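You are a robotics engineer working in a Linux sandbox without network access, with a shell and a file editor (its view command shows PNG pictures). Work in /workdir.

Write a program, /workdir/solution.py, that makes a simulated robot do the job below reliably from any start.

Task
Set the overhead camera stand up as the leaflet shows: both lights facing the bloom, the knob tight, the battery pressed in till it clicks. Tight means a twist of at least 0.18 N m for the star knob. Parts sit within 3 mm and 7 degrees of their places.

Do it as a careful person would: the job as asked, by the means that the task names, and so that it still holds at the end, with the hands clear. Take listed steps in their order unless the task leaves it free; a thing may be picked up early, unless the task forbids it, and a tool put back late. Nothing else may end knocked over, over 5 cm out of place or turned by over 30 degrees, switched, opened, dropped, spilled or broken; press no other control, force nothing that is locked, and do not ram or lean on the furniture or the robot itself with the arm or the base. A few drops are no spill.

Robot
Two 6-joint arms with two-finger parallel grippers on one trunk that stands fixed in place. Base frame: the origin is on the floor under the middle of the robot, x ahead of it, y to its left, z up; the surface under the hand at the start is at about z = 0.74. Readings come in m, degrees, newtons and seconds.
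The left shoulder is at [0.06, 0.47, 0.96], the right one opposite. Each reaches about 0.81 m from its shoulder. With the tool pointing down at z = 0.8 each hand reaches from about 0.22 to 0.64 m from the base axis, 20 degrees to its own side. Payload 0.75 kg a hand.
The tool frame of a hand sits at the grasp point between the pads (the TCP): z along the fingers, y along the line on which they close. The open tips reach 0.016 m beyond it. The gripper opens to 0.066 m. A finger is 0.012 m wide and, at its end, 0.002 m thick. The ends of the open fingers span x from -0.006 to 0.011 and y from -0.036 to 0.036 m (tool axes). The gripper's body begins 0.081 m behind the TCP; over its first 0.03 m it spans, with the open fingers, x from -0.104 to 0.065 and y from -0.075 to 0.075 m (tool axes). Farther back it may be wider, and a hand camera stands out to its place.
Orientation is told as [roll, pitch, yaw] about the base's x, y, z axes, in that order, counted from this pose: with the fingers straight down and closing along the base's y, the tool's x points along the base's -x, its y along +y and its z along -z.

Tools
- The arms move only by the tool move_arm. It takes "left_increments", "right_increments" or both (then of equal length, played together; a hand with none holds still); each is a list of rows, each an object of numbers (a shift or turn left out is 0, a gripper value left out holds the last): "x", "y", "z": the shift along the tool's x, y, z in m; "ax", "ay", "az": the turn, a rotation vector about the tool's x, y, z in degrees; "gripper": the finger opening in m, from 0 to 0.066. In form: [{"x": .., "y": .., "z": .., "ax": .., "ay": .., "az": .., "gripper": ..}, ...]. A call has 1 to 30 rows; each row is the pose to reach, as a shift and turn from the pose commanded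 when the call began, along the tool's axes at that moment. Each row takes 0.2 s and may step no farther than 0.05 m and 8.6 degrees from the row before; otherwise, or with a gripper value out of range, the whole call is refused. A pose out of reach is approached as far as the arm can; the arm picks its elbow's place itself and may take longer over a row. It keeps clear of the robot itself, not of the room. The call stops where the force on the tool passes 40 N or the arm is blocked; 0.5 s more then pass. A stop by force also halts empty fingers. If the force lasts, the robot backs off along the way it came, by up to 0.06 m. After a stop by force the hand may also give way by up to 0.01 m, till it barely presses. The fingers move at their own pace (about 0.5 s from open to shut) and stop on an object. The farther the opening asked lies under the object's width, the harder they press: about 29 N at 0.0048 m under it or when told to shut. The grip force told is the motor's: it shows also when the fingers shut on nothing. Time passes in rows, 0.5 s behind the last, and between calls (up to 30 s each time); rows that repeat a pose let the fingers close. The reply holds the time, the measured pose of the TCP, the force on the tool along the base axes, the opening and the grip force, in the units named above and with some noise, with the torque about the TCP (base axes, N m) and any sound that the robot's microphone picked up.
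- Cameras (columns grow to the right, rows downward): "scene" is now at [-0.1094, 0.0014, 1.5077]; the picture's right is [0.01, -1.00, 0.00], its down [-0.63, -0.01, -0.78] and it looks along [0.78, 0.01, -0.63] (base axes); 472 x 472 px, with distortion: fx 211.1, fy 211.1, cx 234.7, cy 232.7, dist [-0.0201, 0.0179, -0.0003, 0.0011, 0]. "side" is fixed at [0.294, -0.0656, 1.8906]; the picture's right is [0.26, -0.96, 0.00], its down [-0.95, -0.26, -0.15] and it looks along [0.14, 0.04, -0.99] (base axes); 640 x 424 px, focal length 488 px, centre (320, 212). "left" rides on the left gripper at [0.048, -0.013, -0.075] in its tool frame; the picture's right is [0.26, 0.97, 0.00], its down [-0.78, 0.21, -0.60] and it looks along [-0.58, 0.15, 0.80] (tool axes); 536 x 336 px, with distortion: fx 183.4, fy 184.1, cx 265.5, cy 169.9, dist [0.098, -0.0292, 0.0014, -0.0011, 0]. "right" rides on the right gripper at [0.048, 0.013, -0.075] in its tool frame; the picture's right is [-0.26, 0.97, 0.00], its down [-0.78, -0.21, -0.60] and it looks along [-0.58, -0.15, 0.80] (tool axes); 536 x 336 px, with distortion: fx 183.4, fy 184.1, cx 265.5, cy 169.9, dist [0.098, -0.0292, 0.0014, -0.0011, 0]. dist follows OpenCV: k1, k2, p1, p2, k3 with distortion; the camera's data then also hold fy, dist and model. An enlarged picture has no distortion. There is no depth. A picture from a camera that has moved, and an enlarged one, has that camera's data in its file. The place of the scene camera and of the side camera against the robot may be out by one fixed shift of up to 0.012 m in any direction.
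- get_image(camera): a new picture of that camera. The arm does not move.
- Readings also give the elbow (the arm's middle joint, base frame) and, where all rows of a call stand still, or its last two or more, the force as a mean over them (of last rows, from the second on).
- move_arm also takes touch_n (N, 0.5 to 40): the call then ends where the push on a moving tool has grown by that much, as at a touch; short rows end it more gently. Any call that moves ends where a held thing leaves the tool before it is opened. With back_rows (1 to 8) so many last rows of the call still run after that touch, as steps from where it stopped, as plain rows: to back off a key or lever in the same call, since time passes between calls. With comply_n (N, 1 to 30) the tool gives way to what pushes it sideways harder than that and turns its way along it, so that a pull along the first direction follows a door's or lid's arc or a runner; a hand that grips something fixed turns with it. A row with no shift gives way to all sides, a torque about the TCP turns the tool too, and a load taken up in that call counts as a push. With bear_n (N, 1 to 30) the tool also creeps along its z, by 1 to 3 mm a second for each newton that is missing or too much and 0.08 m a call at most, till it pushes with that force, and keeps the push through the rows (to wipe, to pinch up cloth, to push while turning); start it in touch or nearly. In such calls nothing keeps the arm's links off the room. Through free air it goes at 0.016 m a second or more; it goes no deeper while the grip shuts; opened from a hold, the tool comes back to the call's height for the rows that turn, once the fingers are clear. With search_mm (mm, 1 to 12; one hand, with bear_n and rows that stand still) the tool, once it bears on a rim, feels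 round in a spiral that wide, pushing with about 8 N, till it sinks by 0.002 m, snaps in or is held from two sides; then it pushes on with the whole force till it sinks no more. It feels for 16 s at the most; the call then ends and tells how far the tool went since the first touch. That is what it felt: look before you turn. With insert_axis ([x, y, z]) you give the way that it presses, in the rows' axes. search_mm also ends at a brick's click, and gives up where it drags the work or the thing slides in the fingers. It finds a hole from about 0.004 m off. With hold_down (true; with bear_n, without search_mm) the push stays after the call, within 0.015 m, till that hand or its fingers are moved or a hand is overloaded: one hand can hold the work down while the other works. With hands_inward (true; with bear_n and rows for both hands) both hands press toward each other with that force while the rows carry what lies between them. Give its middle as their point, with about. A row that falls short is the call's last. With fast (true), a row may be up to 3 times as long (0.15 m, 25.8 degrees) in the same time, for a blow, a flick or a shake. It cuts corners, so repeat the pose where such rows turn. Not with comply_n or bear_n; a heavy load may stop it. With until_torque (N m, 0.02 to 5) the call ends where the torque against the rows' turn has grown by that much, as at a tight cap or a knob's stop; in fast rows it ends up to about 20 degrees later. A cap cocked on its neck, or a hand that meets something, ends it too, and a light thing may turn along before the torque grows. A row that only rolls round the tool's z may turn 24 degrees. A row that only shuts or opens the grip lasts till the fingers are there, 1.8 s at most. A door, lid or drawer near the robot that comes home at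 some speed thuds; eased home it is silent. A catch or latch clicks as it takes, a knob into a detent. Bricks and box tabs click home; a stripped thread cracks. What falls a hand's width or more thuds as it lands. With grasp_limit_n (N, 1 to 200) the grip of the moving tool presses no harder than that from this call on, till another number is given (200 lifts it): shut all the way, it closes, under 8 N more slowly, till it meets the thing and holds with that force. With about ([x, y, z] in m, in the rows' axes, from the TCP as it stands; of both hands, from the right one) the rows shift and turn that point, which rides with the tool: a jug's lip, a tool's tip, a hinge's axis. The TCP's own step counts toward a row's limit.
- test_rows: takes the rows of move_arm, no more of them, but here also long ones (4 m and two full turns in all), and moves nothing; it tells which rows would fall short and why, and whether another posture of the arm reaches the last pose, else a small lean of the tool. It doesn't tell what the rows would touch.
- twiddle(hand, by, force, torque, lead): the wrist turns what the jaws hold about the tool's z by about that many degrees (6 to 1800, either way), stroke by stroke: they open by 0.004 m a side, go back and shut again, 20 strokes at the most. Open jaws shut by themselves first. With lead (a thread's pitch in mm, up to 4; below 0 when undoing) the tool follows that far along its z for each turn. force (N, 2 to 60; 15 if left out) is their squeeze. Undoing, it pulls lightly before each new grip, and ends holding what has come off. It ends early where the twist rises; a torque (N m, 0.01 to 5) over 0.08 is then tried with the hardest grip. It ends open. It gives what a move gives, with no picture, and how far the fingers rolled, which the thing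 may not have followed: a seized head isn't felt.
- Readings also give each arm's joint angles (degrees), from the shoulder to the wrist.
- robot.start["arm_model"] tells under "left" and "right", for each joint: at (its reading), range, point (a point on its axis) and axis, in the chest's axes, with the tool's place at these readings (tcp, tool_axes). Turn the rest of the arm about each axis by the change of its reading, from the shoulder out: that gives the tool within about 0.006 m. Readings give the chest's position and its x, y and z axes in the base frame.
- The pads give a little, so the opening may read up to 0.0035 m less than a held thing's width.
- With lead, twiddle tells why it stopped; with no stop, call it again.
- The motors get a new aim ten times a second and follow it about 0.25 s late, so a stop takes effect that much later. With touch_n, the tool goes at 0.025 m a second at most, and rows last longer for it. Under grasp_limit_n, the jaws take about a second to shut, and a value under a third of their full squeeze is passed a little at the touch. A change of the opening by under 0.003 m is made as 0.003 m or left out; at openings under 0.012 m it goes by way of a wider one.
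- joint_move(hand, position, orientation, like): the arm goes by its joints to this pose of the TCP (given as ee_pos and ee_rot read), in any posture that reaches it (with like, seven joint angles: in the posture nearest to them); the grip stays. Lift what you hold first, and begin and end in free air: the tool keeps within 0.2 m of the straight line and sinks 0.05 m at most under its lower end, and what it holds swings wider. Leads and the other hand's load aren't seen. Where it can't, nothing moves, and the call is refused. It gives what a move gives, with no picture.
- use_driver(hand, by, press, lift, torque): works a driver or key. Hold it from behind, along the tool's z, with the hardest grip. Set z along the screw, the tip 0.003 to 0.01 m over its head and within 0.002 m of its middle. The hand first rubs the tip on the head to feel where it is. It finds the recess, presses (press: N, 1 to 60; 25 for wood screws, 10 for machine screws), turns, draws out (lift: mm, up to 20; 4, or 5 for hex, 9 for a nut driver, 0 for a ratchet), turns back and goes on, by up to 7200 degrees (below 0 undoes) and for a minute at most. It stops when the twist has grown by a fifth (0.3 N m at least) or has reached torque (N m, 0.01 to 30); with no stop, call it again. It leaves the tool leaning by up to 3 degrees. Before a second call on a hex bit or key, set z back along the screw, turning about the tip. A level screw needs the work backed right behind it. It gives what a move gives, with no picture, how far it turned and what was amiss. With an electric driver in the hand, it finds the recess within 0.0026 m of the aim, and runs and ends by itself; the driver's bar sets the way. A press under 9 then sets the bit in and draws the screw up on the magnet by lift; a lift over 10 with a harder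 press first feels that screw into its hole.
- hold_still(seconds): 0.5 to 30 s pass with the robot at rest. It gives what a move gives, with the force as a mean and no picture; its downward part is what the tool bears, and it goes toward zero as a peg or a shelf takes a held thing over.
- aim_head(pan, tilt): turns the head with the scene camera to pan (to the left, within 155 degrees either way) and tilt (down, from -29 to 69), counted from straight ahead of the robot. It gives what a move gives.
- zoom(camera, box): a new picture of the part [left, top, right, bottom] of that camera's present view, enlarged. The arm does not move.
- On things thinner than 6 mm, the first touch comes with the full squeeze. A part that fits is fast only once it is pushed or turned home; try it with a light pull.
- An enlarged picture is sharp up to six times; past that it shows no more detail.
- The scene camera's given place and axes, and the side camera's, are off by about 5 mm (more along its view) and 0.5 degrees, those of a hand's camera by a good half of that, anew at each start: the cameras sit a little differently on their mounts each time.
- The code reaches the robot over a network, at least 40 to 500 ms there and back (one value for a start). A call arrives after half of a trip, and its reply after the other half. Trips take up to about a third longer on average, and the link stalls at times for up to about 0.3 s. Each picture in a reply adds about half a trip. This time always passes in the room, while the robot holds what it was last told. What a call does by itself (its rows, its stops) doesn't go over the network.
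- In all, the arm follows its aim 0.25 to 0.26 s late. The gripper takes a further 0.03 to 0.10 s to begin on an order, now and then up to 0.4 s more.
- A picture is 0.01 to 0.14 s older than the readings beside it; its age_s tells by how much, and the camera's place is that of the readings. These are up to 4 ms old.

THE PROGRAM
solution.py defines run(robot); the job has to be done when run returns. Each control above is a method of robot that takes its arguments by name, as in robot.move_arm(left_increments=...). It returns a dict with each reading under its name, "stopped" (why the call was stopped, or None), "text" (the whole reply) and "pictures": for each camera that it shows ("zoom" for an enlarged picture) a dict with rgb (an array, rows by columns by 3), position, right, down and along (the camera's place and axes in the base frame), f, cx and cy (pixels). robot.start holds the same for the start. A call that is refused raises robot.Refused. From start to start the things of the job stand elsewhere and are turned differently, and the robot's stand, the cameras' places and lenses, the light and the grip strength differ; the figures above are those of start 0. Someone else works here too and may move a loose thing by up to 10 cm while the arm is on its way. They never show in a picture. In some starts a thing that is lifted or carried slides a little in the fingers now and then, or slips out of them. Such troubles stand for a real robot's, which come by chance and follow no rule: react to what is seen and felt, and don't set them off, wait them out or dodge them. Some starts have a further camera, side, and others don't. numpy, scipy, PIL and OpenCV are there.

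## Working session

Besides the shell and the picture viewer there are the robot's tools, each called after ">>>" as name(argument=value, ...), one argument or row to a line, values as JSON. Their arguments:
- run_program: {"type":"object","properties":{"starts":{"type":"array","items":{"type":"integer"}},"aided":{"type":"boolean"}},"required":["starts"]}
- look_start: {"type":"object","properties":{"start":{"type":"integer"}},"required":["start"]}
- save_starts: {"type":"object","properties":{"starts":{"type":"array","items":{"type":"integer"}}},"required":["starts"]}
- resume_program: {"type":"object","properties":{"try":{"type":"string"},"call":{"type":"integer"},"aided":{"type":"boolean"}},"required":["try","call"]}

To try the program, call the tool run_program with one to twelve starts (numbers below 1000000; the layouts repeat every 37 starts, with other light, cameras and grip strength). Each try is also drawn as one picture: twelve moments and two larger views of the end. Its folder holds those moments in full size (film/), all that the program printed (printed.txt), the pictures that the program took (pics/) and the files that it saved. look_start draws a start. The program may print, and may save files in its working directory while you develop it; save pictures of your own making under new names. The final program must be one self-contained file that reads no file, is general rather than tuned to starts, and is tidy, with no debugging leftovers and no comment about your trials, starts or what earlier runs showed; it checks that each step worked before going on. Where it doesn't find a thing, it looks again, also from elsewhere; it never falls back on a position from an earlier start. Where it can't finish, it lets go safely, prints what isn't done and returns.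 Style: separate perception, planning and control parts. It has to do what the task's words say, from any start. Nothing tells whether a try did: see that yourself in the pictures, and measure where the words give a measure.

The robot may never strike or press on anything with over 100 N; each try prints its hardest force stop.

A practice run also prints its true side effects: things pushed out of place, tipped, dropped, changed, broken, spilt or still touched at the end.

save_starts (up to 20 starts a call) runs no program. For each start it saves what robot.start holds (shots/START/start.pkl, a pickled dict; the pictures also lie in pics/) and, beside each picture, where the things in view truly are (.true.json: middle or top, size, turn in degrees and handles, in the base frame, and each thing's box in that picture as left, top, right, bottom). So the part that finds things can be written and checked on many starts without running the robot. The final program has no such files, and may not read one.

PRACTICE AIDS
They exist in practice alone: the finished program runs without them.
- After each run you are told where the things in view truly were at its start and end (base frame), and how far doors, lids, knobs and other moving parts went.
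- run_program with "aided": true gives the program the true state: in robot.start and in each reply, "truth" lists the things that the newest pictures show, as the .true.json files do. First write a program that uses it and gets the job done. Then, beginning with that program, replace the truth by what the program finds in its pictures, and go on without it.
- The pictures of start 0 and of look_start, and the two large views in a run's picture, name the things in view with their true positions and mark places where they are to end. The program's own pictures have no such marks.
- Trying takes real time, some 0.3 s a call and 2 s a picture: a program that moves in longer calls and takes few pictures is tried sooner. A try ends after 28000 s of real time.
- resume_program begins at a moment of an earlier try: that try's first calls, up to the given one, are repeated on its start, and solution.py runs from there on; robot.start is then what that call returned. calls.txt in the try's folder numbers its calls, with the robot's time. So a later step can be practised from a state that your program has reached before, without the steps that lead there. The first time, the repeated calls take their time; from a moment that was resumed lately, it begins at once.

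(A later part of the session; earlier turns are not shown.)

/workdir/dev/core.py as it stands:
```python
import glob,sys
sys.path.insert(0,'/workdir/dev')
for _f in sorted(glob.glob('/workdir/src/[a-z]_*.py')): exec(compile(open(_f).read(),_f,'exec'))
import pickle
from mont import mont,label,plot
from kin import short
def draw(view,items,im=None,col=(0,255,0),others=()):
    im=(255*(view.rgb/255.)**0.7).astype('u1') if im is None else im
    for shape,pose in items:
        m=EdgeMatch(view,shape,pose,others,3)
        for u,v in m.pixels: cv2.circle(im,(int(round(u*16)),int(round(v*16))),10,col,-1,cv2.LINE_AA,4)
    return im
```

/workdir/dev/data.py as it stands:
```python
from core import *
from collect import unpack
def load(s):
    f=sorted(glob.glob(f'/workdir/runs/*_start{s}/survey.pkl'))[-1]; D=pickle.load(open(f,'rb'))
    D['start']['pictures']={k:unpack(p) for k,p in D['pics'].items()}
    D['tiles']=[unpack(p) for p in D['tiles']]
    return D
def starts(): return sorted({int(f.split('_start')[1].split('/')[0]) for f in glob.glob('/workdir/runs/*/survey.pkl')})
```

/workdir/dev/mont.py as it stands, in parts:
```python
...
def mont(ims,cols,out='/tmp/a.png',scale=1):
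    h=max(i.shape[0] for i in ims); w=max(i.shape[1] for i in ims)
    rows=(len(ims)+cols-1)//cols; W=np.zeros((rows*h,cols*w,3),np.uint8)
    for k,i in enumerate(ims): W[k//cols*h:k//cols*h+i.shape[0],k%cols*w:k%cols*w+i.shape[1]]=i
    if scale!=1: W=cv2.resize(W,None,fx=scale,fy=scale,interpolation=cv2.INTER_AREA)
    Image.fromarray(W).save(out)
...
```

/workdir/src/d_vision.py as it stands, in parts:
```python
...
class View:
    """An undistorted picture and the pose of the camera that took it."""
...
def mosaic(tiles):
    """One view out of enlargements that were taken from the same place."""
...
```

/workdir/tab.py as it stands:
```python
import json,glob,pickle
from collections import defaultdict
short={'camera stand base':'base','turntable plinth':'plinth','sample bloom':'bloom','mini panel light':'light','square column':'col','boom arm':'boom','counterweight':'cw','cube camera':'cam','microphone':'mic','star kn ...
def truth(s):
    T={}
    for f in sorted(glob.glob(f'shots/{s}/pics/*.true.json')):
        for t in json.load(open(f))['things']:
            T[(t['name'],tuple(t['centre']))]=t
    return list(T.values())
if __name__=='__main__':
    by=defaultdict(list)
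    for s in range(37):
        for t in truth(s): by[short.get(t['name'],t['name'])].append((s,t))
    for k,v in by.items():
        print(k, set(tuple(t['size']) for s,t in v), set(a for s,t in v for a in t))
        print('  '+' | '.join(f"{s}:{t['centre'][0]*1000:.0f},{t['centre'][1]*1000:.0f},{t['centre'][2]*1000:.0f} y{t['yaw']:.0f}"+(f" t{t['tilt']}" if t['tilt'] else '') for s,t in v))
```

```bash
cd /workdir && cat dev/exp.py dev/fitdims.py dev/param_models.py dev/t_find.py tab.py dev/rec.py; python3 tab.py | head -45
```

```text
from core import *
from rec import Rec
import fitdims
np.set_printoptions(precision=2,suppress=True,linewidth=200)
K=np.array([1e3,1e3,1e3,57.3,57.3,57.3])
SH=dict(base=base_shape(),plinth=plinth_shape(),bloom=bloom_shape(),light=light_shape(),col=column_shape(),boom=boom_shape(),knob=knob_shape(),cw=weight_shape(),cam=camera_shape(),bat=battery_shape(),mic=microphone_shape())
park={'left':frame(DOWNWARD,[0.25,0.55,1.15]),'right':frame(DOWNWARD,[0.25,-0.5,1.15])}
class X:
    want=None; pinch=[-0.003,0,-0.010]
    def __init__(s,robot,state=None):
        s.robot=robot; s.log=open('log.txt','w'); s.rng=np.random.default_rng(2); s.pics=[]
        if state is None:
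            s.arms={h:Arm(robot,h) for h in HANDS}; s.start=robot.start
        else:
            s.__dict__.update(pickle.load(open(state,'rb')))
            for a in s.arms.values(): a.robot=robot
    def save(s,name):
        for a in s.arms.values(): a.robot=None
        pickle.dump({k:v for k,v in s.__dict__.items() if k not in('robot','log','pics')},open(name+'.pkl','wb'))
        for a in s.arms.values(): a.robot=s.robot
        s.P('saved',name,'calls',len(s.robot.log))
    def P(s,*a): print(*a,file=s.log,flush=True)
    def goto(s,h,M,**k):
        q=s.arms[h].chain.solve(M)
        if q is None: raise Exception('unreachable %s'%M)
        return s.arms[h].glide([q],**k)
    def shot(s,h,Xp,k):
        a=s.arms[h]; p=s.start['pictures'][h]; l=apply(inv(a.pose@a.chain.mount),Xp); u,v=p['cx']+p['f']*l[0]/l[2],p['cy']+p['f']*l[1]/l[2]
        w,hh=536/k/2,336/k/2; u=np.clip(u,w,536-w); v=np.clip(v,hh,336-hh)
        r=s.robot.zoom(camera=h,box=[u-w,v-hh,u+w,v+hh]); V=View.of(r['pictures']['zoom'])
        q=a.chain.sharpened(a.q,V.pose@inv(a.chain.told_mount)); V.pose=a.chain.tool(q)@a.chain.mount; return V,q
    def scene(s,Xp,k=6,cam='scene'):
        p=s.start['pictures'][cam]; V=View.of(p); u,v=V.project(Xp); W,H=V.size; w,hh=W/k/2,H/k/2; u=np.clip(u,w,W-w); v=np.clip(v,hh,H-hh)
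        r=s.robot.zoom(camera=cam,box=[u-w,v-hh,u+w,v+hh]); s.tr=r.get('truth',[]); return View.of(r['pictures']['zoom'])
    def truth(s,name,near=None):
        tr=s.robot.get_image(camera='side')['truth']+s.robot.get_image(camera='scene')['truth']
        L=[t for t in tr if short.get(t['name'])==name]
        return L[0] if near is None else min(L,key=lambda t:norm(np.array(t['centre'])-near))
    def tpose(s,name,near=None):
        t=s.truth(name,near); H=SH[name].corners[:,2].max()
        return frame(rz(t['yaw']*DEG),np.array(t['centre'])-[0,0,H/2])
    def calibrate(s):
        B=s.tpose('base'); c=B[:3,3]+[0,0,0.02]; s.cal=Calibration({h:a.chain for h,a in s.arms.items()},B); s.cal.spreads[30:34]=[1e-3,1e-3,0.5e-3,0.01]
        for h in HANDS: s.goto(h,park[h])
        for h in HANDS:
            n=0; rng=s.rng
            while n<8:
                R=rz(rng.uniform(-3,3))@ry(rng.uniform(-1.0,0.7))@rx(rng.uniform(-.4,.4))@DOWNWARD
                p=c-R@np.array([rng.uniform(-0.02,0.02),0,rng.uniform(0.24,0.3)]); M=frame(R,p)
                if p[2]<1.0 or s.arms[h].chain.solve(M) is None: continue
                n+=1; s.goto(h,M); V,q=s.shot(h,c,2); f=fitdims.best_fit(V,SH['base'],[s.cal.base_pose])
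                if f.support>0.6: s.cal.add(h,q,V,f)
            s.goto(h,park[h])
    def over(s,h,M,z=1.02):
        a=s.arms[h]; p=a.pose
        if p[2,3]<z-0.01:
            for zz in np.arange(z,p[2,3],-0.01):
                q=a.chain.solve(moved(p,(zz-p[2,3])*EZ))
                if q is not None: a.straight(a.chain.tool(q),pace=0.03); break
        for zz in np.arange(max(z,M[2,3]+0.001),M[2,3],-0.01):
            q=a.chain.solve(moved(M,(zz-M[2,3])*EZ))
            if q is not None: a.glide([q]); break
        a.straight(M,pace=0.025)
    def tilted(s,h,p,yaws,lift=0.05,least=0):
        """tool poses at p with closing axis at one of the yaws (of y), least tilt about the closing axis"""
        for t in sorted(np.arange(-80,81,5),key=abs):
            if abs(t)<least: continue
            for y in yaws:
                M=frame(rz(y)@ry(t*DEG)@DOWNWARD,p)
                if all(s.arms[h].chain.solve(moved(M,d*EZ)) is not None for d in (-0.01,lift)): yield M
    def pick(s,h,M,width,limit=200):
        a=s.arms[h]; a.opening=min(OPEN,width+0.02); s.over(h,M@frame(None,[0,0,-0.05])); a.straight(M); a.straight(M)
        s.P('pick err',offset(a.pose,M)*K); a.grip(0,limit); s.P('gap',a.gap,a.reply[h+'_grip_force']); return a.pose
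    def note(s,h,tag):
        a=s.arms[h]; r=a.reply; s.P(tag,'t',r['t'],a.pose[:3,3]*1e3,'F',a.force,'T',a.torque,'gap',a.gap,'|',r['stopped'],'|',r['text'].split('head pan')[1][20:].replace('\n',' '),'|',r['text'].split('t:')[0].replace('\n',' '))
    def search(s,h,bear=10,mm=6,rows=3):
        a=s.arms[h]; ax=(a.pose[:3,:3].T@-EZ).tolist()
        a.read(s.robot.move_arm(**{h+'_increments':[{}]*rows},bear_n=bear,search_mm=mm,insert_axis=ax)); a.forget_aim(); s.note(h,'search')
    def resync(s,h):
        a=s.arms[h]; T=a.chain.told(a.q); rpy=Rotation.from_matrix(T[:3,:3]@DOWNWARD).as_euler('xyz',degrees=True); q0=a.q
        a.read(s.robot.joint_move(hand=h,position=T[:3,3].tolist(),orientation=rpy.tolist(),like=np.insert(a.q*a.chain.signs/DEG,2,0).tolist()))
        s.P('resync',(a.aim-q0)/DEG,(a.q-q0)/DEG); a.aim=q0; s.note(h,'  jm')
    def snap(s,tag,Xp,h=None):
        s.pics.append(label(s.scene(Xp).rgb,tag))
        if h: s.pics.append(label(s.shot(h,Xp,2)[0].rgb,tag))
    def plan(s,h,T,D,c,azs,phis,syms,depth,lift=0.03):
        a=s.arms[h]
        for phi in phis:
          for az in azs:
            for flip in (0,np.pi):
              G=frame(rz(az)@ry(phi*DEG)@DOWNWARD@rz(flip),c)@frame(None,s.pinch); M=T@G
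              if any(a.chain.solve(P) is None for P in (M,moved(M,lift*EZ),M@frame(None,[0,0,-0.05]))): continue
              for sy in syms:
                E=D@frame(rz(sy))@G
                if (s.want is None or (a.chain.solve(E) is not None and s.want(a.chain.solve(E)))) and all(a.chain.solve(P) is not None for P in (E,moved(E,(depth+0.012)*EZ),E@frame(None,[0,0,-0.04]))): return M,E,D@frame(rz(sy))
        raise Exception('no plan')
    def job(s,h,name,T,D,c,w,azs,phis,syms,depth,lift=0.03,limit=200,off=(0,0),release=True,z=1.03):
        a=s.arms[h]; M,E,D=s.plan(h,T,D,np.array(c)*MM,azs,phis,syms,depth,lift); s.P('==',name,'tool z',M[:3,2],E[:3,2])
        s.pick(h,M,w,limit); a.straight(moved(a.pose,lift*EZ),pace=0.006); s.snap(name+' lifted',a.pose[:3,3],h)
        H=moved(E,(depth+0.004)*EZ); s.over(h,H,z); a.straight(H); t=s.truth(name,D[:3,3]); s.P('hover',offset(E,a.pose)*K,t['centre'],t['yaw'],t['tilt'])
        Hh=SH[name].corners[:,2].max(); want=apply(D,np.array([0,0,Hh/2]))
        e=want-t['centre']; e[2]=0; now=a.pose; E=moved(now,e+[off[0]*MM,off[1]*MM,D[2,3]-t['foot_top_z'][0]]); H=moved(E,(depth+0.002)*EZ)
        for i in range(4):
            a.straight(H)
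            if norm(offset(a.pose,H)[:2])<0.5*MM: break
        s.P('settled',i,offset(E,a.pose)*K); s.note(h,'hover')
        a.straight(moved(E,(depth-0.004)*EZ),pace=0.001,learn=False); s.P('down',offset(E,a.pose)*K); s.note(h,'down')
        if offset(E,a.pose)[2]>depth-0.0025 and name!='knob':
            s.search(h,8,3); s.P('after',offset(E,a.pose)*K); a.aim=a.q.copy() if a.reply['stopped'] else a.aim
        if name!='knob':
            a.straight(moved(a.pose,(-offset(E,a.pose)[2]-0.002)*EZ),pace=0.003,learn=False); s.P('home',offset(E,a.pose)*K); s.note(h,'home')
        t=s.truth(name,D[:3,3]); s.P(t['centre'],t['yaw'],t['tilt'],t['foot_top_z'],'want',want*1e3); s.snap(name+' in',D[:3,3],h)
        if release: s.release(h,w); t=s.truth(name,D[:3,3]); s.P('released',t['centre'],t['yaw'],t['tilt'],t['foot_top_z'])
    def release(s,h,w):
        a=s.arms[h]; s.resync(h); a.grip(min(OPEN,w+0.016)); s.note(h,'open'); a.straight(a.pose@frame(None,[0,0,-0.04]),learn=False)

    def look(s,h,name,t):
        a=s.arms[h]; c=np.array(t['centre']); S=SH[name]; Vs=[]
        for yaw in (0,1.2,-1.2):
            for tl in (0,-0.3,0.3,-0.6,0.6):
                R=rz(yaw)@ry(tl)@DOWNWARD; M=frame(R,c-R@np.array([-0.01,0,0.13]))
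                if a.chain.solve(M) is not None: s.over(h,M,0.95); Vs.append(s.shot(h,c,3)[0]); break
        best=[]
        for R0 in (np.eye(3),rx(np.pi/2),rx(-np.pi/2),ry(np.pi/2),ry(-np.pi/2)):
            for k in range(4):
                R=rz(t['yaw']*DEG+k*np.pi/2)@R0; best.append(fit_edges(Vs,S,frame(R,c-R@S.middle),widths=(10,6,3,1.5)))
        f=max(best,key=lambda f:f.support); s.pics+=[draw(V,[(S,f.pose)]) for V in Vs[:2]]; s.P('look',name,f.support,apply(f.pose,S.middle)-c); return f.pose
from core import *
import re
exec(open('/workdir/dev/param_models.py').read())
def fit1(v,s,P,w):
    v=copy.copy(v); v.doubt=0; return fit_edges([v],[Fit(s,P)],widths=w)[0]
def cands(t,H):
    c=np.array(t['centre']); out=[]; y=t['yaw']*DEG; k=t['tilt']*DEG
    if t['tilt']==0: Rs=[rz(y)]
    else: Rs=[rz(y)@f(s*k) for f in (rx,ry) for s in (1,-1)]+[rz(y+a)@ry(k)@rz(b) for a in np.arange(8)*np.pi/4 for b in np.arange(4)*np.pi/2]
    return [frame(R,c-R@[0,0,H/2*MM]) for R in Rs]
def best_fit(v,s,poses):
    best=None
    for P in poses:
        # slide in image for a good start
        m=EdgeMatch(v,s,P,(),2)
        if len(m.points)<20: continue
        g=v.smooth; gx=cv2.Sobel(g,-1,1,0)/8; gy=cv2.Sobel(g,-1,0,1)/8
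        if not hasattr(v,'G'):
            v.G=[cv2.GaussianBlur(np.minimum(norm(gx*np.cos(a)+gy*np.sin(a),axis=2),12).astype('f4'),(0,0),2) for a in np.arange(8)*np.pi/8]; v.G=np.array(v.G); v.G-=v.G.mean(0)
        b=np.round(np.arctan2(m.across[:,1],m.across[:,0])/(np.pi/8)).astype(int)%8
        d=np.array(list(itertools.product(range(-75,76,3),repeat=2)))
        uv=np.clip(np.round(m.pixels[None]+d[:,None]).astype(int),0,v.size-1)
        sc=v.G[b[None],uv[...,1],uv[...,0]].mean(1); k=sc.argmax()
        Rr=swing(unit(v.ray(m.pixels.mean(0))),unit(v.ray(m.pixels.mean(0)+d[k])))
        P2=frame(None,v.eye)@frame(Rr)@frame(None,-v.eye)@P
        if best is None: best=[]
        best.append((sc[k],P2))
    if not best: return None
    best.sort(key=lambda a:-a[0])
    return max((fit1(v,s,P,(8,5,3,2,1.5)) for _,P in best[:4]),key=lambda f:f.support)
def run(kind,runs,fixed,show=6):
    F=globals()['P_'+kind]; p=dict(globals()['D_'+kind]); s=F(p); obs=[]
    H=max(c[2] for so in s.solids for c in so.corners)/MM
    for r in runs:
        things,D=pickle.load(open(r+'/geo.pkl','rb')); Th=dict(things)
        for tag,pic,rd in D:
            m=re.match(r'(left|right|side|scene)_(%s\d+)'%kind,tag)
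            if not m: continue
            v=View.of(pic); t=Th[m[2]]
            t2=[x for x in rd.get('truth',[]) if x['name']==t['name']]
            if t2: t=min(t2,key=lambda x:norm(np.array(x['centre'])-t['centre']))
            f=best_fit(v,s,cands(t,H))
            if f and f.support>0.35: obs.append([tag,v,f.pose,t,rd,f.support])
    free=[k for k in p if k not in fixed]
    for it,w in enumerate((3,3,2,2,1.5,1.5,1.2)):
        s=F(p); A=np.eye(len(free))*0.3; b=np.zeros(len(free))
        S2=[F({**p,k:p[k]+1e-3}) for k in free]
        for o in obs:
            v=o[1]; f=fit1(v,s,o[2],(w,)); o[2]=f.pose; o[5]=f.support
            m=EdgeMatch(v,s,f.pose,(),2.5*w); e,tr=m.residuals(f.pose,w); J=m.jacobian(f.pose,f.pose[:3,3])
            eye=apply(inv(f.pose),v.eye); p0,_=s.edges(eye)
            idx=[np.argmin(norm(p0-q,axis=1)) for q in m.points]; K=[]
            for s2 in S2:
                p1,_=s2.edges(eye)
                K.append(np.zeros(len(idx)) if len(p1)!=len(p0) else ((v.project(apply(f.pose,p1[idx]))-m.pixels)*m.across).sum(1)/1e-3)
            K=np.array(K).T; K[np.abs(K)>50]=0; W=tr
            K2=K-J@np.linalg.solve((J.T*W)@J+np.eye(6)*1,(J.T*W)@K)
            A+=(K2.T*W)@K2; b+=(K2.T*W)@e
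        d=np.linalg.solve(A,b)
        for k,x in zip(free,d): p[k]+=x
    sd=np.sqrt(np.diag(inv(A)))
    print(kind,len(obs),'views, support %.2f:'%np.mean([o[5] for o in obs]),' '.join(f'{k}={p[k]:.2f}'+('?' if x>0.25 else '') for k,x in zip(free,sd)))
    return F(p),obs
if __name__=='__main__':
    runs=sorted(glob.glob('/workdir/runs/*/geo.pkl')); runs=[r[:-8] for r in runs]
    FX=dict(base='L W',boom='L',light='H',cam='L',bat='L',mic='H',cw='H',plinth='d',knob='H a',col='w h')
    ims=[]; ALL={}
    for k in sys.argv[1:]:
        s,obs=run(k,runs,FX[k].split())
        hs=sorted([o for o in obs if o[0][0] in 'lr'],key=lambda o:-o[5])
        ALL[k]=[(o[0],o[1].pose,o[2],o[3],o[4],o[5]) for o in obs]
        ims+=[label(draw(o[1],[(s,o[2])]),o[0]+' %.2f'%o[5]) for o in hs[:1]]
    mont(ims,3,scale=0.9); pickle.dump(ALL,open('/tmp/obs.pkl','wb'))
# parametric kit for dimension fitting; frames: z=0 at the bottom of the bounding box
def P_base(p):
    s=Shape(4).box((p['L'],p['W']),(0,p['t']),'plate',foot=False)
    s.spacing=2*MM
    s.box((p['so'],p['so']),(p['t'],p['sh']),'dark',(0,p['sy']),foot=False).rectangle((p['si'],p['si']),p['sh'],(0,p['sy']))
    for k in (-1,1):
        s.box((p['lw'],p['ll']),(p['t'],p['lh']),'dark',(k*p['lx'],p['ly']),foot=False).rectangle((p['slw'],p['sll']),p['lh'],(k*p['lx'],p['ly']))
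    s.cylinder(p['pd'],(p['t'],p['ph']),'steel',(0,p['py']),rims=(1,))
    s.spacing=8*MM
    for i in range(-5,6): s.line((i*p['gx'],-86,p['t']),(i*p['gx'],86,p['t'])) if 0 else None
    return s
D_base=dict(L=250,W=190,t=10,so=36,sh=45,sy=65,si=21.5,lw=23,ll=31,lh=26,lx=96,ly=-40,slw=5.3,sll=13.3,pd=8,ph=17,py=-40)
def P_boom(p):
    s=Shape(3).box((p['W'],p['L']),(0,p['t']),'blue'); s.spacing=2*MM
    for k in (-1,1): s.box((p['W'],p['rw']),(p['t'],p['rh']),'blue',(0,p['cy']+k*p['ro']),foot=False)
    s.circle(p['cd'],p['t'],(0,p['cy'])).circle(p['md'],p['t'],(0,p['my'])).rectangle((p['sq'],p['sq']),p['t'],(0,p['sy']))
    s.cylinder(p['pd'],(p['t'],p['ph']),'steel',(0,p['py']),rims=(1,))
    return s
D_boom=dict(W=48,L=205,t=12,rw=4,rh=18,cy=-77.5,ro=20.7,cd=25.5,md=7.5,my=-25,sq=13.5,sy=27.5,pd=7,ph=28,py=82.5)
def P_light(p):
    s=Shape(1.5).box((p['tt'],p['tw']),(0,p['th']),'steel').box((p['ct'],p['cw']),(p['th'],p['ch']),'dark').cylinder(p['sd'],(p['ch'],p['hb']),'steel',rims=())
    s.soft_box((p['ht'],p['hw']),(p['hb'],p['H']),p['r'],'dark')
    x=p['ht']/2+p['px']; s.loop([(x,-p['pw']/2,p['p0']),(x,p['pw']/2,p['p0']),(x,p['pw']/2,p['p1']),(x,-p['pw']/2,p['p1'])])
    return s
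D_light=dict(tt=4,tw=12,th=14,ct=14,cw=20,ch=18,sd=7,hb=54,H=94,ht=16,hw=46,r=2.5,px=0.0,pw=40,p0=57,p1=91)
def P_cam(p):
    s=Shape().box((p['L'],p['W']),(p['b'],p['H']),'white').cylinder(p['ld'],(0,p['b']),'dark',(p['lx'],0)).rectangle((p['bl'],p['bw']),p['H'])
    y=-p['W']/2; s.loop([(-p['vw']/2,y,p['v0']),(p['vw']/2,y,p['v0']),(p['vw']/2,y,p['v1']),(-p['vw']/2,y,p['v1'])])
    return s
D_cam=dict(L=52,W=36,b=10,H=46,ld=23,lx=0,bl=29,bw=15,vw=40,v0=16,v1=40)
< truncated lines 231-274 >
...camera battery':'bat','stand parts board':'B1','camera gear board':'B2'}
def truth(s):
    T={}
    for f in sorted(glob.glob(f'shots/{s}/pics/*.true.json')):
        for t in json.load(open(f))['things']:
            T[(t['name'],tuple(t['centre']))]=t
    return list(T.values())
if __name__=='__main__':
    by=defaultdict(list)
    for s in range(37):
        for t in truth(s): by[short.get(t['name'],t['name'])].append((s,t))
    for k,v in by.items():
        print(k, set(tuple(t['size']) for s,t in v), set(a for s,t in v for a in t))
        print('  '+' | '.join(f"{s}:{t['centre'][0]*1000:.0f},{t['centre'][1]*1000:.0f},{t['centre'][2]*1000:.0f} y{t['yaw']:.0f}"+(f" t{t['tilt']}" if t['tilt'] else '') for s,t in v))
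import pickle
class Rec:
    def __init__(s,robot):
        s.r=robot; s.start=robot.start; s.Refused=robot.Refused; s.log=[]; s.tag=None; s.last=robot.start
    def __getattr__(s,name):
        f=getattr(s.r,name)
        def call(**k):
            r=f(**k)
            if 'left_ee_pos' in r: s.last=r
            s.log.append((name,k,s.tag,{a:b for a,b in r.items() if a!='truth'})); return r
        return call
    def save(s,extra=None): pickle.dump((extra,s.log),open('log.pkl','wb'))
base {(0.25, 0.19, 0.045)} {'size', 'yaw', 'centre', 'box', 'name', 'foot_top_z', 'tilt'}
  0:498,38,762 y106 | 1:565,109,762 y-138 | 2:484,99,762 y172 | 3:459,68,762 y28 | 4:529,-15,762 y-86 | 5:444,-32,762 y-22 | 6:554,52,762 y102 | 7:452,24,762 y-83 | 8:526,-49,762 y174 | 9:409,78,762 y176 | 10:527,-25,762 y-17 | 11:461,30,762 y-60 | 12:476,-19,762 y100 | 13:523,-87,762 y108 | 14:517,-66,762 y8 | 15:443,92,762 y155 | 16:550,86,762 y-92 | 17:567,-44,762 y-167 | 18:442,6,762 y-102 | 19:471,102,762 y18 | 20:540,-1,762 y34 | 21:566,-16,762 y-64 | 22:505,-20,762 y3 | 23:474,-18,762 y15 | 24:471,0,762 y53 | 25:515,86,762 y-169 | 26:497,-82,762 y-167 | 27:509,-11,762 y-76 | 28:478,19,762 y-177 | 29:464,-67,762 y18 | 30:533,15,762 y-11 | 31:518,-11,762 y33 | 32:524,17,762 y16 | 33:556,58,762 y48 | 34:508,-4,762 y-18 | 35:473,-77,762 y-132 | 36:476,-13,762 y-116
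plinth {(0.056, 0.056, 0.02)} {'size', 'yaw', 'centre', 'box', 'name', 'foot_top_z', 'tilt'}
  0:392,296,768 y-98 | 1:401,351,768 y-84 | 2:303,358,768 y-89 | 3:353,366,768 y-94 | 4:361,267,768 y-87 | 5:355,215,768 y-90 | 6:364,359,768 y-85 | 7:363,284,768 y-85 | 8:371,171,768 y-78 | 9:311,321,768 y-88 | 10:358,274,768 y-87 | 11:305,265,768 y-90 | 12:358,239,768 y-81 | 13:401,236,768 y-84 | 14:403,235,768 y-86 | 15:305,315,768 y-90 | 16:348,377,768 y-96 | 17:408,222,768 y-85 | 18:303,228,768 y-88 | 19:355,315,768 y-90 | 20:402,280,768 y-95 | 21:411,220,768 y-83 | 22:349,220,768 y-96 | 23:305,215,768 y-90 | 24:305,265,768 y-90 | 25:360,366,768 y-88 | 26:359,220,768 y-89 | 27:362,273,768 y-86 | 28:305,265,768 y-90 | 29:305,165,768 y-90 | 30:361,401,768 y89 | 31:352,226,768 y-89 | 32:343,318,768 y-94 | 33:405,315,768 y-90 | 34:356,218,768 y-82 | 35:325,193,768 y61 | 36:315,281,768 y32
bloom {(0.046, 0.046, 0.048)} {'size', 'yaw', 'centre', 'box', 'name', 'foot_top_z', 'tilt'}
  0:403,381,769 y-98 | 1:392,436,769 y-84 | 2:302,443,769 y-89 | 3:358,450,769 y-94 | 4:357,352,769 y-87 | 5:355,300,769 y-90 | 6:356,444,769 y-85 | 7:356,369,769 y-85 | 8:354,254,769 y-78 | 9:307,406,769 y-88 | 10:354,359,769 y-87 | 11:305,350,769 y-90 | 12:345,323,769 y-81 | 13:392,320,769 y-84 | 14:397,320,769 y-86 | 15:305,400,769 y-90 | 16:358,462,769 y-96 | 17:401,307,769 y-85 | 18:300,313,769 y-88 | 19:355,400,769 y-90 | 20:409,365,769 y-95 | 21:402,305,769 y-83 | 22:358,304,769 y-96 | 23:305,300,769 y-90 | 24:305,350,769 y-90 | 25:357,451,769 y-88 | 26:357,305,769 y-89 | 27:357,358,769 y-86 | 28:305,350,769 y-90 | 29:305,250,769 y-90 | 30:396,335,769 y-74 | 31:350,311,769 y-89 | 32:350,403,769 y-94 | 33:405,400,769 y-90 | 34:345,302,769 y-82 | 35:351,270,769 y-87 | 36:350,353,769 y-96
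light {(0.016, 0.046, 0.094)} {'size', 'yaw', 'centre', 'box', 'name', 'foot_top_z', 'tilt'}
  0:574,-221,791 y-87 | 0:549,-379,766 y138 t90 | 1:372,-155,755 y-176 t77 | 1:499,-403,748 y50 t90 | 2:368,-440,748 y-42 t90 | 2:475,-310,791 y-90 | 3:552,-181,791 y-100 | 3:478,-355,766 y85 t90 | 4:531,-245,791 y-84 | 4:543,-364,791 y-84 | 5:377,-466,748 y20 t90 | 5:429,-553,748 y40 t90 | 6:609,-381,748 y174 t90 | 6:335,-164,766 y110 t90 | 7:379,-451,748 y-5 t90 | 7:503,-456,748 y-35 t90 | 8:447,-608,748 y83 t90 | 8:494,-640,758 y8 t101 | 9:505,-169,791 y-88 | 9:440,-415,748 y143 t90 | 10:432,-241,766 y-68 t90 | 10:559,-466,748 y27 t90 | 11:494,-225,791 y-91 | 11:275,-101,748 y164 t90 | 12:529,-564,748 y-56 t89 | 12:559,-548,757 y76 t92 | 13:575,-340,791 y-90 | 13:579,-570,748 y5 t90 | 14:622,-328,791 y-90 | 14:614,-561,748 y122 t88 | 15:488,-143,791 y-84 | 15:466,-388,748 y0 t90 | 16:551,-184,791 y-93 | 16:481,-403,748 y-93 t90 | 17:613,-248,791 y-87 | 17:376,-425,748 y85 t90 | 18:484,-452,748 y-151 t90 | 18:217,-208,787 y-134 t180 | 19:548,-147,791 y-89 | 19:480,-400,748 y-48 t90 | 20:479,-409,766 y88 t90 | 20:395,-232,772 y136 t53 | 21:451,-317,766 y95 t90 | 21:550,-524,748 y49 t90 | 22:525,-290,791 y-90 | 22:523,-493,748 y-156 t90 | 23:412,-489,756 y90 t74 | 23:563,-443,748 y-102 t90 | 24:289,-564,787 y166 t180 | 24:481,-466,748 y6 t90 | 25:389,-413,748 y-175 t90 | 25:525,-542,751 y173 t90 | 26:566,-283,791 y-90 | 26:445,-458,766 y94 t90 | 27:513,-471,748 y-57 t90 | 27:406,-468,748 y18 t90 | 28:501,-362,766 y-92 t90 | 28:313,-459,748 y-153 t90 | 29:475,-340,791 y-90 | 29:508,-624,763 y142 t90 | 30:587,-234,791 y-90 | 30:387,-460,748 y156 t90 | 31:348,-339,781 y136 t90 | 31:406,-269,774 y32 t100 | 32:525,-190,791 y-90 | 32:466,-407,755 y90 t75 | 33:618,-186,791 y-92 | 33:350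,-368,748 y-103 t90 | 34:555,-248,791 y-87 | 34:292,-251,748 y-82 t90 | 35:548,-329,791 y-95 | 35:659,-503,748 y-49 t90 | 36:571,-273,791 y-79 | 36:496,-506,754 y-55 t98
col {(0.02, 0.02, 0.175)} {'size', 'yaw', 'centre', 'box', 'name', 'foot_top_z', 'tilt'}
  0:575,307,845 y-98 | 1:576,404,845 y-84 | 2:482,395,845 y-89 | 3:535,389,845 y-94 | 4:539,311,845 y-87 | 5:535,250,845 y-90 | 6:540,410,845 y-85 | 7:540,333,845 y-85 | 8:541,241,845 y-78 | 9:489,363,845 y-88 | 10:536,318,845 y-87 | 11:485,300,845 y-90 | 12:530,301,845 y-81 | 13:576,288,845 y-84 | 14:580,284,845 y-86 | 15:485,350,845 y-90 | 16:531,392,845 y-96 | 17:585,272,845 y-85 | 18:482,269,845 y-88 | 19:535,350,845 y-90 | 20:584,301,845 y-95 | 21:586,276,845 y-83 | 22:532,234,845 y-96 | 23:485,250,845 y-90 | 24:485,300,845 y-90 | 25:539,406,845 y-88 | 26:538,259,845 y-89 | 27:539,319,845 y-86 | 28:485,300,845 y-90 | 29:485,200,845 y-90 | 30:583,337,845 y-74 | 31:531,264,845 y-89 | 32:526,339,845 y-94 | 33:585,350,845 y-90 | 34:530,277,845 y-82 | 35:533,229,845 y-87 | 36:524,286,845 y-96
boom {(0.048, 0.205, 0.028)} {'size', 'yaw', 'centre', 'box', 'name', 'foot_top_z', 'tilt'}
  0:449,462,772 y97 | 1:436,584,768 y159 t8 | 2:398,514,772 y-89 | 3:460,514,772 y-94 | 4:451,427,772 y-87 | 5:452,370,772 y-90 | 6:374,573,768 y119 t14 | 7:425,479,772 y-67 | 8:436,342,772 y-78 | 9:402,480,772 y-88 | 10:383,496,762 y-87 t24 | 11:402,420,772 y-90 | 12:388,458,768 y-99 t15 | 13:441,454,768 y-65 t15 | 14:421,441,770 y-76 t26 | 15:402,470,772 y-90 | 16:463,520,772 y-96 | 17:426,453,767 y141 t8 | 18:395,386,772 y-88 | 19:452,470,772 y-90 | 20:477,478,770 y-120 t15 | 21:490,386,772 y-83 | 22:439,404,772 y60 | 23:464,415,771 y-1 t10 | 24:329,458,772 y-64 | 25:409,579,768 y-114 t13 | 26:436,426,770 y71 t17 | 27:449,434,772 y-86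 | 28:377,457,772 y-88 | 29:403,320,772 y-90 | 30:462,450,772 y33 | 31:425,387,772 y-93 | 32:452,465,772 y-94 | 33:502,470,772 y-90 | 34:432,385,772 y-82 | 35:427,400,769 y133 t11 | 36:454,413,772 y-96
cw {(0.037, 0.037, 0.02)} {'size', 'yaw', 'centre', 'box', 'name', 'foot_top_z', 'tilt'}
  0:476,260,768 y136 | 1:535,339,768 y-89 | 2:370,324,768 y-166 | 3:457,446,768 y-35 | 4:426,289,768 y16 | 5:422,270,768 y141 | 6:632,344,757 y-91 t90 | 7:617,306,759 y-56 t37 | 8:460,218,768 y-25 | 9:441,295,768 y-40 | 10:611,328,759 y-5 t37 | 11:384,489,750 y15 | 12:418,292,768 y87 | 13:471,290,768 y133 | 14:666,289,757 y-82 t90 | 15:380,315,768 y-90 | 16:423,369,768 y-96 | 17:525,199,768 y84 | 18:378,231,768 y-88 | 19:478,535,750 y-81 | 20:674,315,757 y-89 t90 | 21:587,216,768 y92 | 22:599,169,759 y-48 t38 | 23:406,205,768 y-122 | 24:390,311,768 y137 | 25:626,367,757 y91 t90 | 26:425,201,768 y2 | 27:620,310,757 y-86 t90 | 28:543,365,768 y-101 | 29:358,389,750 y-152 | 30:523,247,768 y40 | 31:427,227,768 y-89 | 32:613,379,757 y85 t90 | 33:483,360,768 y38 | 34:418,444,750 y-4 | 35:470,165,768 y10 | 36:445,273,768 y-142
cam {(0.052, 0.036, 0.046)} {'size', 'yaw', 'centre', 'box', 'name', 'foot_top_z', 'tilt'}
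  0:456,-436,763 y34 | 1:481,-146,767 y-85 | 2:340,-195,767 y-90 | 3:317,-383,763 y38 | 4:410,-483,763 y-88 | 5:505,-482,763 y-81 | 6:306,-290,763 y16 | 7:437,-224,767 y-79 | 8:310,-373,765 y-157 t8 | 9:334,-414,763 y174 | 10:297,-320,758 y-38 t90 | 11:291,-427,764 y-118 t44 | 12:313,-493,763 y85 | 13:475,-567,763 y-6 | 14:502,-544,763 y143 | 15:317,-396,763 y-139 | 16:306,-228,763 y6 | 17:481,-509,763 y-11 | 18:370,-277,767 y-80 | 19:306,-164,763 y84 | 20:565,-427,765 y-22 t9 | 21:367,-268,765 y-2 t8 | 22:424,-514,763 y-100 | 23:334,-285,767 y-90 | 24:376,-470,763 y92 | 25:309,-334,765 y47 t8 | 26:351,-311,765 y35 t8 | 27:281,-353,758 y93 t90 | 28:407,-455,763 y-105 | 29:340,-345,767 y-90 | 30:452,-238,767 y-90 | 31:499,-465,764 y-70 t44 | 32:319,-402,763 y-11 | 33:617,-385,764 y92 t6 | 34:331,-507,763 y-85 | 35:474,-555,763 y12 | 36:354,-309,764 y-125 t7
mic {(0.021, 0.021, 0.06)} {'size', 'yaw', 'centre', 'box', 'name', 'foot_top_z', 'tilt'}
  0:368,-435,750 y82 t91 | 1:393,-386,750 y-74 t91 | 2:409,-419,751 y33 t91 | 3:388,-413,750 y-52 t91 | 4:551,-494,750 y46 t91 | 5:562,-486,750 y122 t91 | 6:430,-376,750 y82 t91 | 7:319,-373,750 y2 t91 | 8:502,-536,750 y-109 t91 | 9:389,-124,769 y-89 t91 | 10:504,-473,754 y-82 t100 | 11:531,-426,770 y-128 t180 | 12:413,-500,750 y142 t91 | 13:355,-473,750 y-179 t91 | 14:413,-515,750 y-151 t91 | 15:470,-347,751 y-64 t91 | 16:383,-412,750 y38 t91 | 17:614,-496,750 y-61 t91 | 18:381,-402,777 y-80 | 19:365,-420,750 y-165 t91 | 20:356,-335,750 y-176 t91 | 21:353,-334,750 y-161 t91 | 22:336,-490,750 y-102 t91 | 23:262,-509,750 y178 t91 | 24:330,-370,777 y-90 | 25:396,-389,753 y-57 t70 | 26:311,-505,750 y121 t91 | 27:402,-434,750 y-82 t91 | 28:276,-193,750 y19 t91 | 29:411,-556,751 y-46 t91 | 30:521,-459,750 y-147 t91 | 31:351,-482,751 y-97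 t91 | 32:393,-393,750 y62 t91 | 33:544,-373,750 y75 t91 | 34:506,-476,750 y95 t91 | 35:311,-537,750 y-50 t91 | 36:386,-459,750 y20 t91
knob {(0.032, 0.032, 0.027)} {'size', 'yaw', 'centre', 'box', 'name', 'foot_top_z', 'tilt'}
  0:482,365,771 y-98 | 1:499,403,771 y-121 | 2:466,334,771 y149 | 3:538,324,771 y169 | 4:676,247,753 y167 t180 | 5:413,439,753 y-9 | 6:493,344,771 y64 | 7:590,393,771 y-75 | 8:454,281,771 y127 | 9:409,541,753 y109 | 10:412,349,771 y67 | 11:491,236,771 y-94 | 12:559,242,771 y148 | 13:685,382,753 y168 t180 | 14:552,217,771 y-25 | 15:535,284,771 y-110 | 16:506,330,771 y32 | 17:498,327,771 y-47 | 18:403,291,771 y-72 | 19:413,537,753 y57 | 20:498,244,771 y-40 | 21:462,441,753 y-160 | 22:418,299,771 y101 | 23:318,433,755 y-177 t90 | 24:542,253,771 y-80 | 25:455,463,771 y-55 | 26:432,252,771 y174 | 27:454,378,771 y19 | 28:385,345,771 y-90 | 29:541,164,771 y-174 | 30:627,465,755 y121 t90 | 31:410,304,771 y10 | 32:429,392,771 y-94 | 33:456,532,753 y-7 | 34:462,213,771 y-132 | 35:643,335,755 y-132 t90 | 36:429,340,771 y-96
bat {(0.028, 0.014, 0.031)} {'size', 'yaw', 'centre', 'box', 'name', 'foot_top_z', 'tilt'}
  0:508,-208,765 y-107 t90 | 1:355,-421,747 y7 t90 | 2:298,-169,765 y-109 t90 | 3:325,-144,754 y127 t90 | 4:454,-421,765 y31 t90 | 5:326,-337,765 y158 t90 | 6:304,-356,747 y125 t90 | 7:496,-360,765 y109 t90 | 8:372,-477,765 y14 t90 | 9:494,-333,765 y39 t90 | 10:356,-421,765 y146 t90 | 11:308,-228,765 y-108 t90 | 12:346,-277,765 y-153 t90 | 13:479,-504,765 y-51 t90 | 14:582,-446,765 y25 t90 | 15:348,-136,765 y-116 t90 | 16:380,-304,765 y12 t90 | 17:520,-259,765 y99 t90 | 18:333,-500,747 y-85 t90 | 19:388,-231,765 y45 t90 | 20:450,-304,765 y-111 t90 | 21:466,-379,765 y2 t90 | 22:279,-295,747 y19 t90 | 23:406,-403,765 y72 t90 | 24:460,-334,765 y-3 t90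 | 25:480,-249,765 y-140 t90 | 26:609,-395,765 y73 t90 | 27:472,-270,765 y100 t90 | 28:450,-342,765 y-66 t90 | 29:308,-566,747 y1 t90 | 30:341,-266,747 y-95 t90 | 31:381,-283,765 y132 t90 | 32:342,-232,765 y-137 t90 | 33:452,-269,765 y-89 t90 | 34:585,-456,754 y-169 t90 | 35:477,-292,765 y86 t90 | 36:606,-400,765 y-30 t90
B1 {(0.24, 0.28, 0.048)} {'size', 'yaw', 'centre', 'box', 'name', 'foot_top_z', 'tilt'}
  0:501,357,764 y-98 | 1:493,436,764 y-84 | 2:402,434,764 y-89 | 3:457,434,764 y-94 | 4:457,347,764 y-87 | 5:455,290,764 y-90 | 6:457,443,764 y-85 | 8:454,264,764 y-78 | 9:407,400,764 y-88 | 10:454,354,764 y-87 | 11:405,340,764 y-90 | 12:445,328,764 y-81 | 13:493,320,764 y-84 | 14:497,318,764 y-86 | 15:405,390,764 y-90 | 16:456,441,764 y-96 | 17:501,305,764 y-85 | 18:400,307,764 y-88 | 19:455,390,764 y-90 | 20:508,347,764 y-95 | 21:502,306,764 y-83 | 22:457,283,764 y-96 | 23:405,290,764 y-90 | 24:405,340,764 y-90 | 26:457,297,764 y-89 | 27:457,354,764 y-86 | 28:405,340,764 y-90 | 29:405,240,764 y-90 | 30:495,353,764 y-74 | 31:450,302,764 y-89 | 32:449,385,764 y-94 | 33:505,390,764 y-90 | 34:446,306,764 y-82 | 35:452,265,764 y-87 | 36:449,334,764 y-96
B2 {(0.23, 0.26, 0.026)} {'size', 'yaw', 'centre', 'box', 'name', 'foot_top_z', 'tilt'}
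  0:507,-285,753 y-87 | 1:549,-197,753 y-86 | 2:405,-250,753 y-90 | 3:472,-227,753 y-100 | 4:468,-312,753 y-84 | 5:425,-314,753 y-94 | 6:467,-225,753 y-88 | 7:511,-265,753 y-79 | 8:455,-400,753 y-90 | 9:437,-232,753 y-88 | 10:473,-311,753 y-85 | 11:423,-284,753 y-91 | 12:455,-350,753 y-90 | 13:505,-400,753 y-90 | 14:552,-388,753 y-90 | 15:424,-210,753 y-84 | 16:478,-240,753 y-93 | 17:546,-312,753 y-87 | 18:443,-321,753 y-80 | 19:479,-208,753 y-89 | 20:521,-296,753 y-91 | 22:455,-350,753 y-90 | 23:400,-339,753 y-90 | 24:405,-300,753 y-90 | 25:455,-250,753 y-90 | 26:497,-344,753 y-90 | 27:465,-291,753 y-89 | 28:445,-257,753 y-91 | 29:405,-400,753 y-90 | 30:517,-293,753 y-90 | 31:462,-318,753 y-87 | 32:455,-250,753 y-90 | 33:545,-243,753 y-92 | 34:489,-311,753 y-87 | 35:474,-383,753 y-95 | 36:514,-346,753 y-79
camera stand leaflet {(0.42, 0.193, 0.265)} {'size', 'yaw', 'centre', 'box', 'name', 'foot_top_z', 'tilt'}
  4:772,-320,873 y-95 | 10:801,-306,873 y-90 | 12:782,-314,873 y-100 | 23:754,-333,873 y-96 | 24:775,-216,873 y-89 | 26:800,-264,873 y-90 | 27:768,-258,873 y-83 | 28:752,-233,873 y-99 | 29:761,-328,873 y-99 | 34:777,-315,873 y-90 | 35:771,-328,873 y-85Traceback (most recent call last):
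  File "/workdir/tab.py", line 15, in <module>
    print(k, set(tuple(t['size']) for s,t in v), set(a for s,t in v for a in t))
             ~~~^^^^^^^^^^^^^^^^^^^^^^^^^^^^^^^
  File "/workdir/tab.py", line 15, in <genexpr>
    print(k, set(tuple(t['size']) for s,t in v), set(a for s,t in v for a in t))
                       ~^^^^^^^^
KeyError: 'size'
```

View /workdir/start0/pics/000_scene.png

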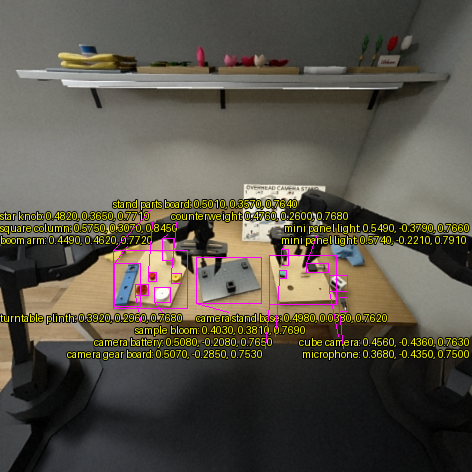

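```bash
cd /workdir/dev && cat t_find.py && python3 -c "
from data import *
ims=[]
for s in (11,31):
    D=load(s); V=mosaic([View.of(t) for t in D['tiles']]); print(V.rgb.shape); ims.append(V.rgb)
mont(ims,1,scale=0.8)
"
```

```text
from data import *
import time
from colstat import LONG
def err(th,TR):
    L=[t for t in TR if LONG.get(short.get(t['name']))==th.name]; t=min(L,key=lambda t:norm(th.middle-t['centre']))
    tilt=np.arccos(np.clip(th.pose[2,2],-1,1))/DEG
    if th.kind.reversible: dt=abs(min(tilt,180-tilt)-min(t['tilt'],180-t['tilt']))
    else: dt=abs(tilt-t['tilt'])
    return th.middle-t['centre'],dt,t
def scene(s):
    D=load(s); V=mosaic([View.of(t) for t in D['tiles']]); V=View(cv2.inpaint(V.rgb,cv2.dilate((V.rgb.max(2)==0).astype('u1'),disc(1)),3,cv2.INPAINT_TELEA),V.f,*(V.centre+0.5),V.pose) if s==12 else V; b=Bench(); find_slabs(V,b)
    t=[t for t in D['truth'] if short.get(t['name'])=='base'][0]; sh=np.r_[t['centre'][:2]-b['base'].pose[:2,3],0]; V.pose=moved(V.pose,sh)
    find_all(V,b); return D,V,b
def crop(V,th,r=70):
    im=draw(V,[(th.shape,th.pose)]); uv=V.project(th.middle).astype(int); r=max(r,int(th.shape.radius*V.f*1.2)); a=np.maximum(uv-r,0)
    return cv2.resize(im[a[1]:a[1]+2*r,a[0]:a[0]+2*r],(210,210))
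if __name__=='__main__':
  ims=[]
  for s in ([int(a) for a in sys.argv[1:]] or starts()):
    t0=time.time(); D,V,b=scene(s); o=f'{s} {time.time()-t0:.1f}s w{b.wall:.2f}'
    for th in b.parts:
        if th.pose is None: o+=f' | {th.name[:4]} NONE'; continue
        e,dt,t=err(th,D['truth']); bad=norm(e)>0.011 or dt>12
        o+=f' {th.name[:3]}{th.merit:.1f}'+(f'[{norm(e)*1e3:.0f}mm {dt:.0f}d t{t["tilt"]}]' if bad else '')
        if bad: ims.append(label(crop(V,th),f'{s} {th.name} {th.merit:.2f}'))
    print(o)
  if ims: mont(ims[:28],7)
(676, 1953, 3)
(735, 2120, 3)
```

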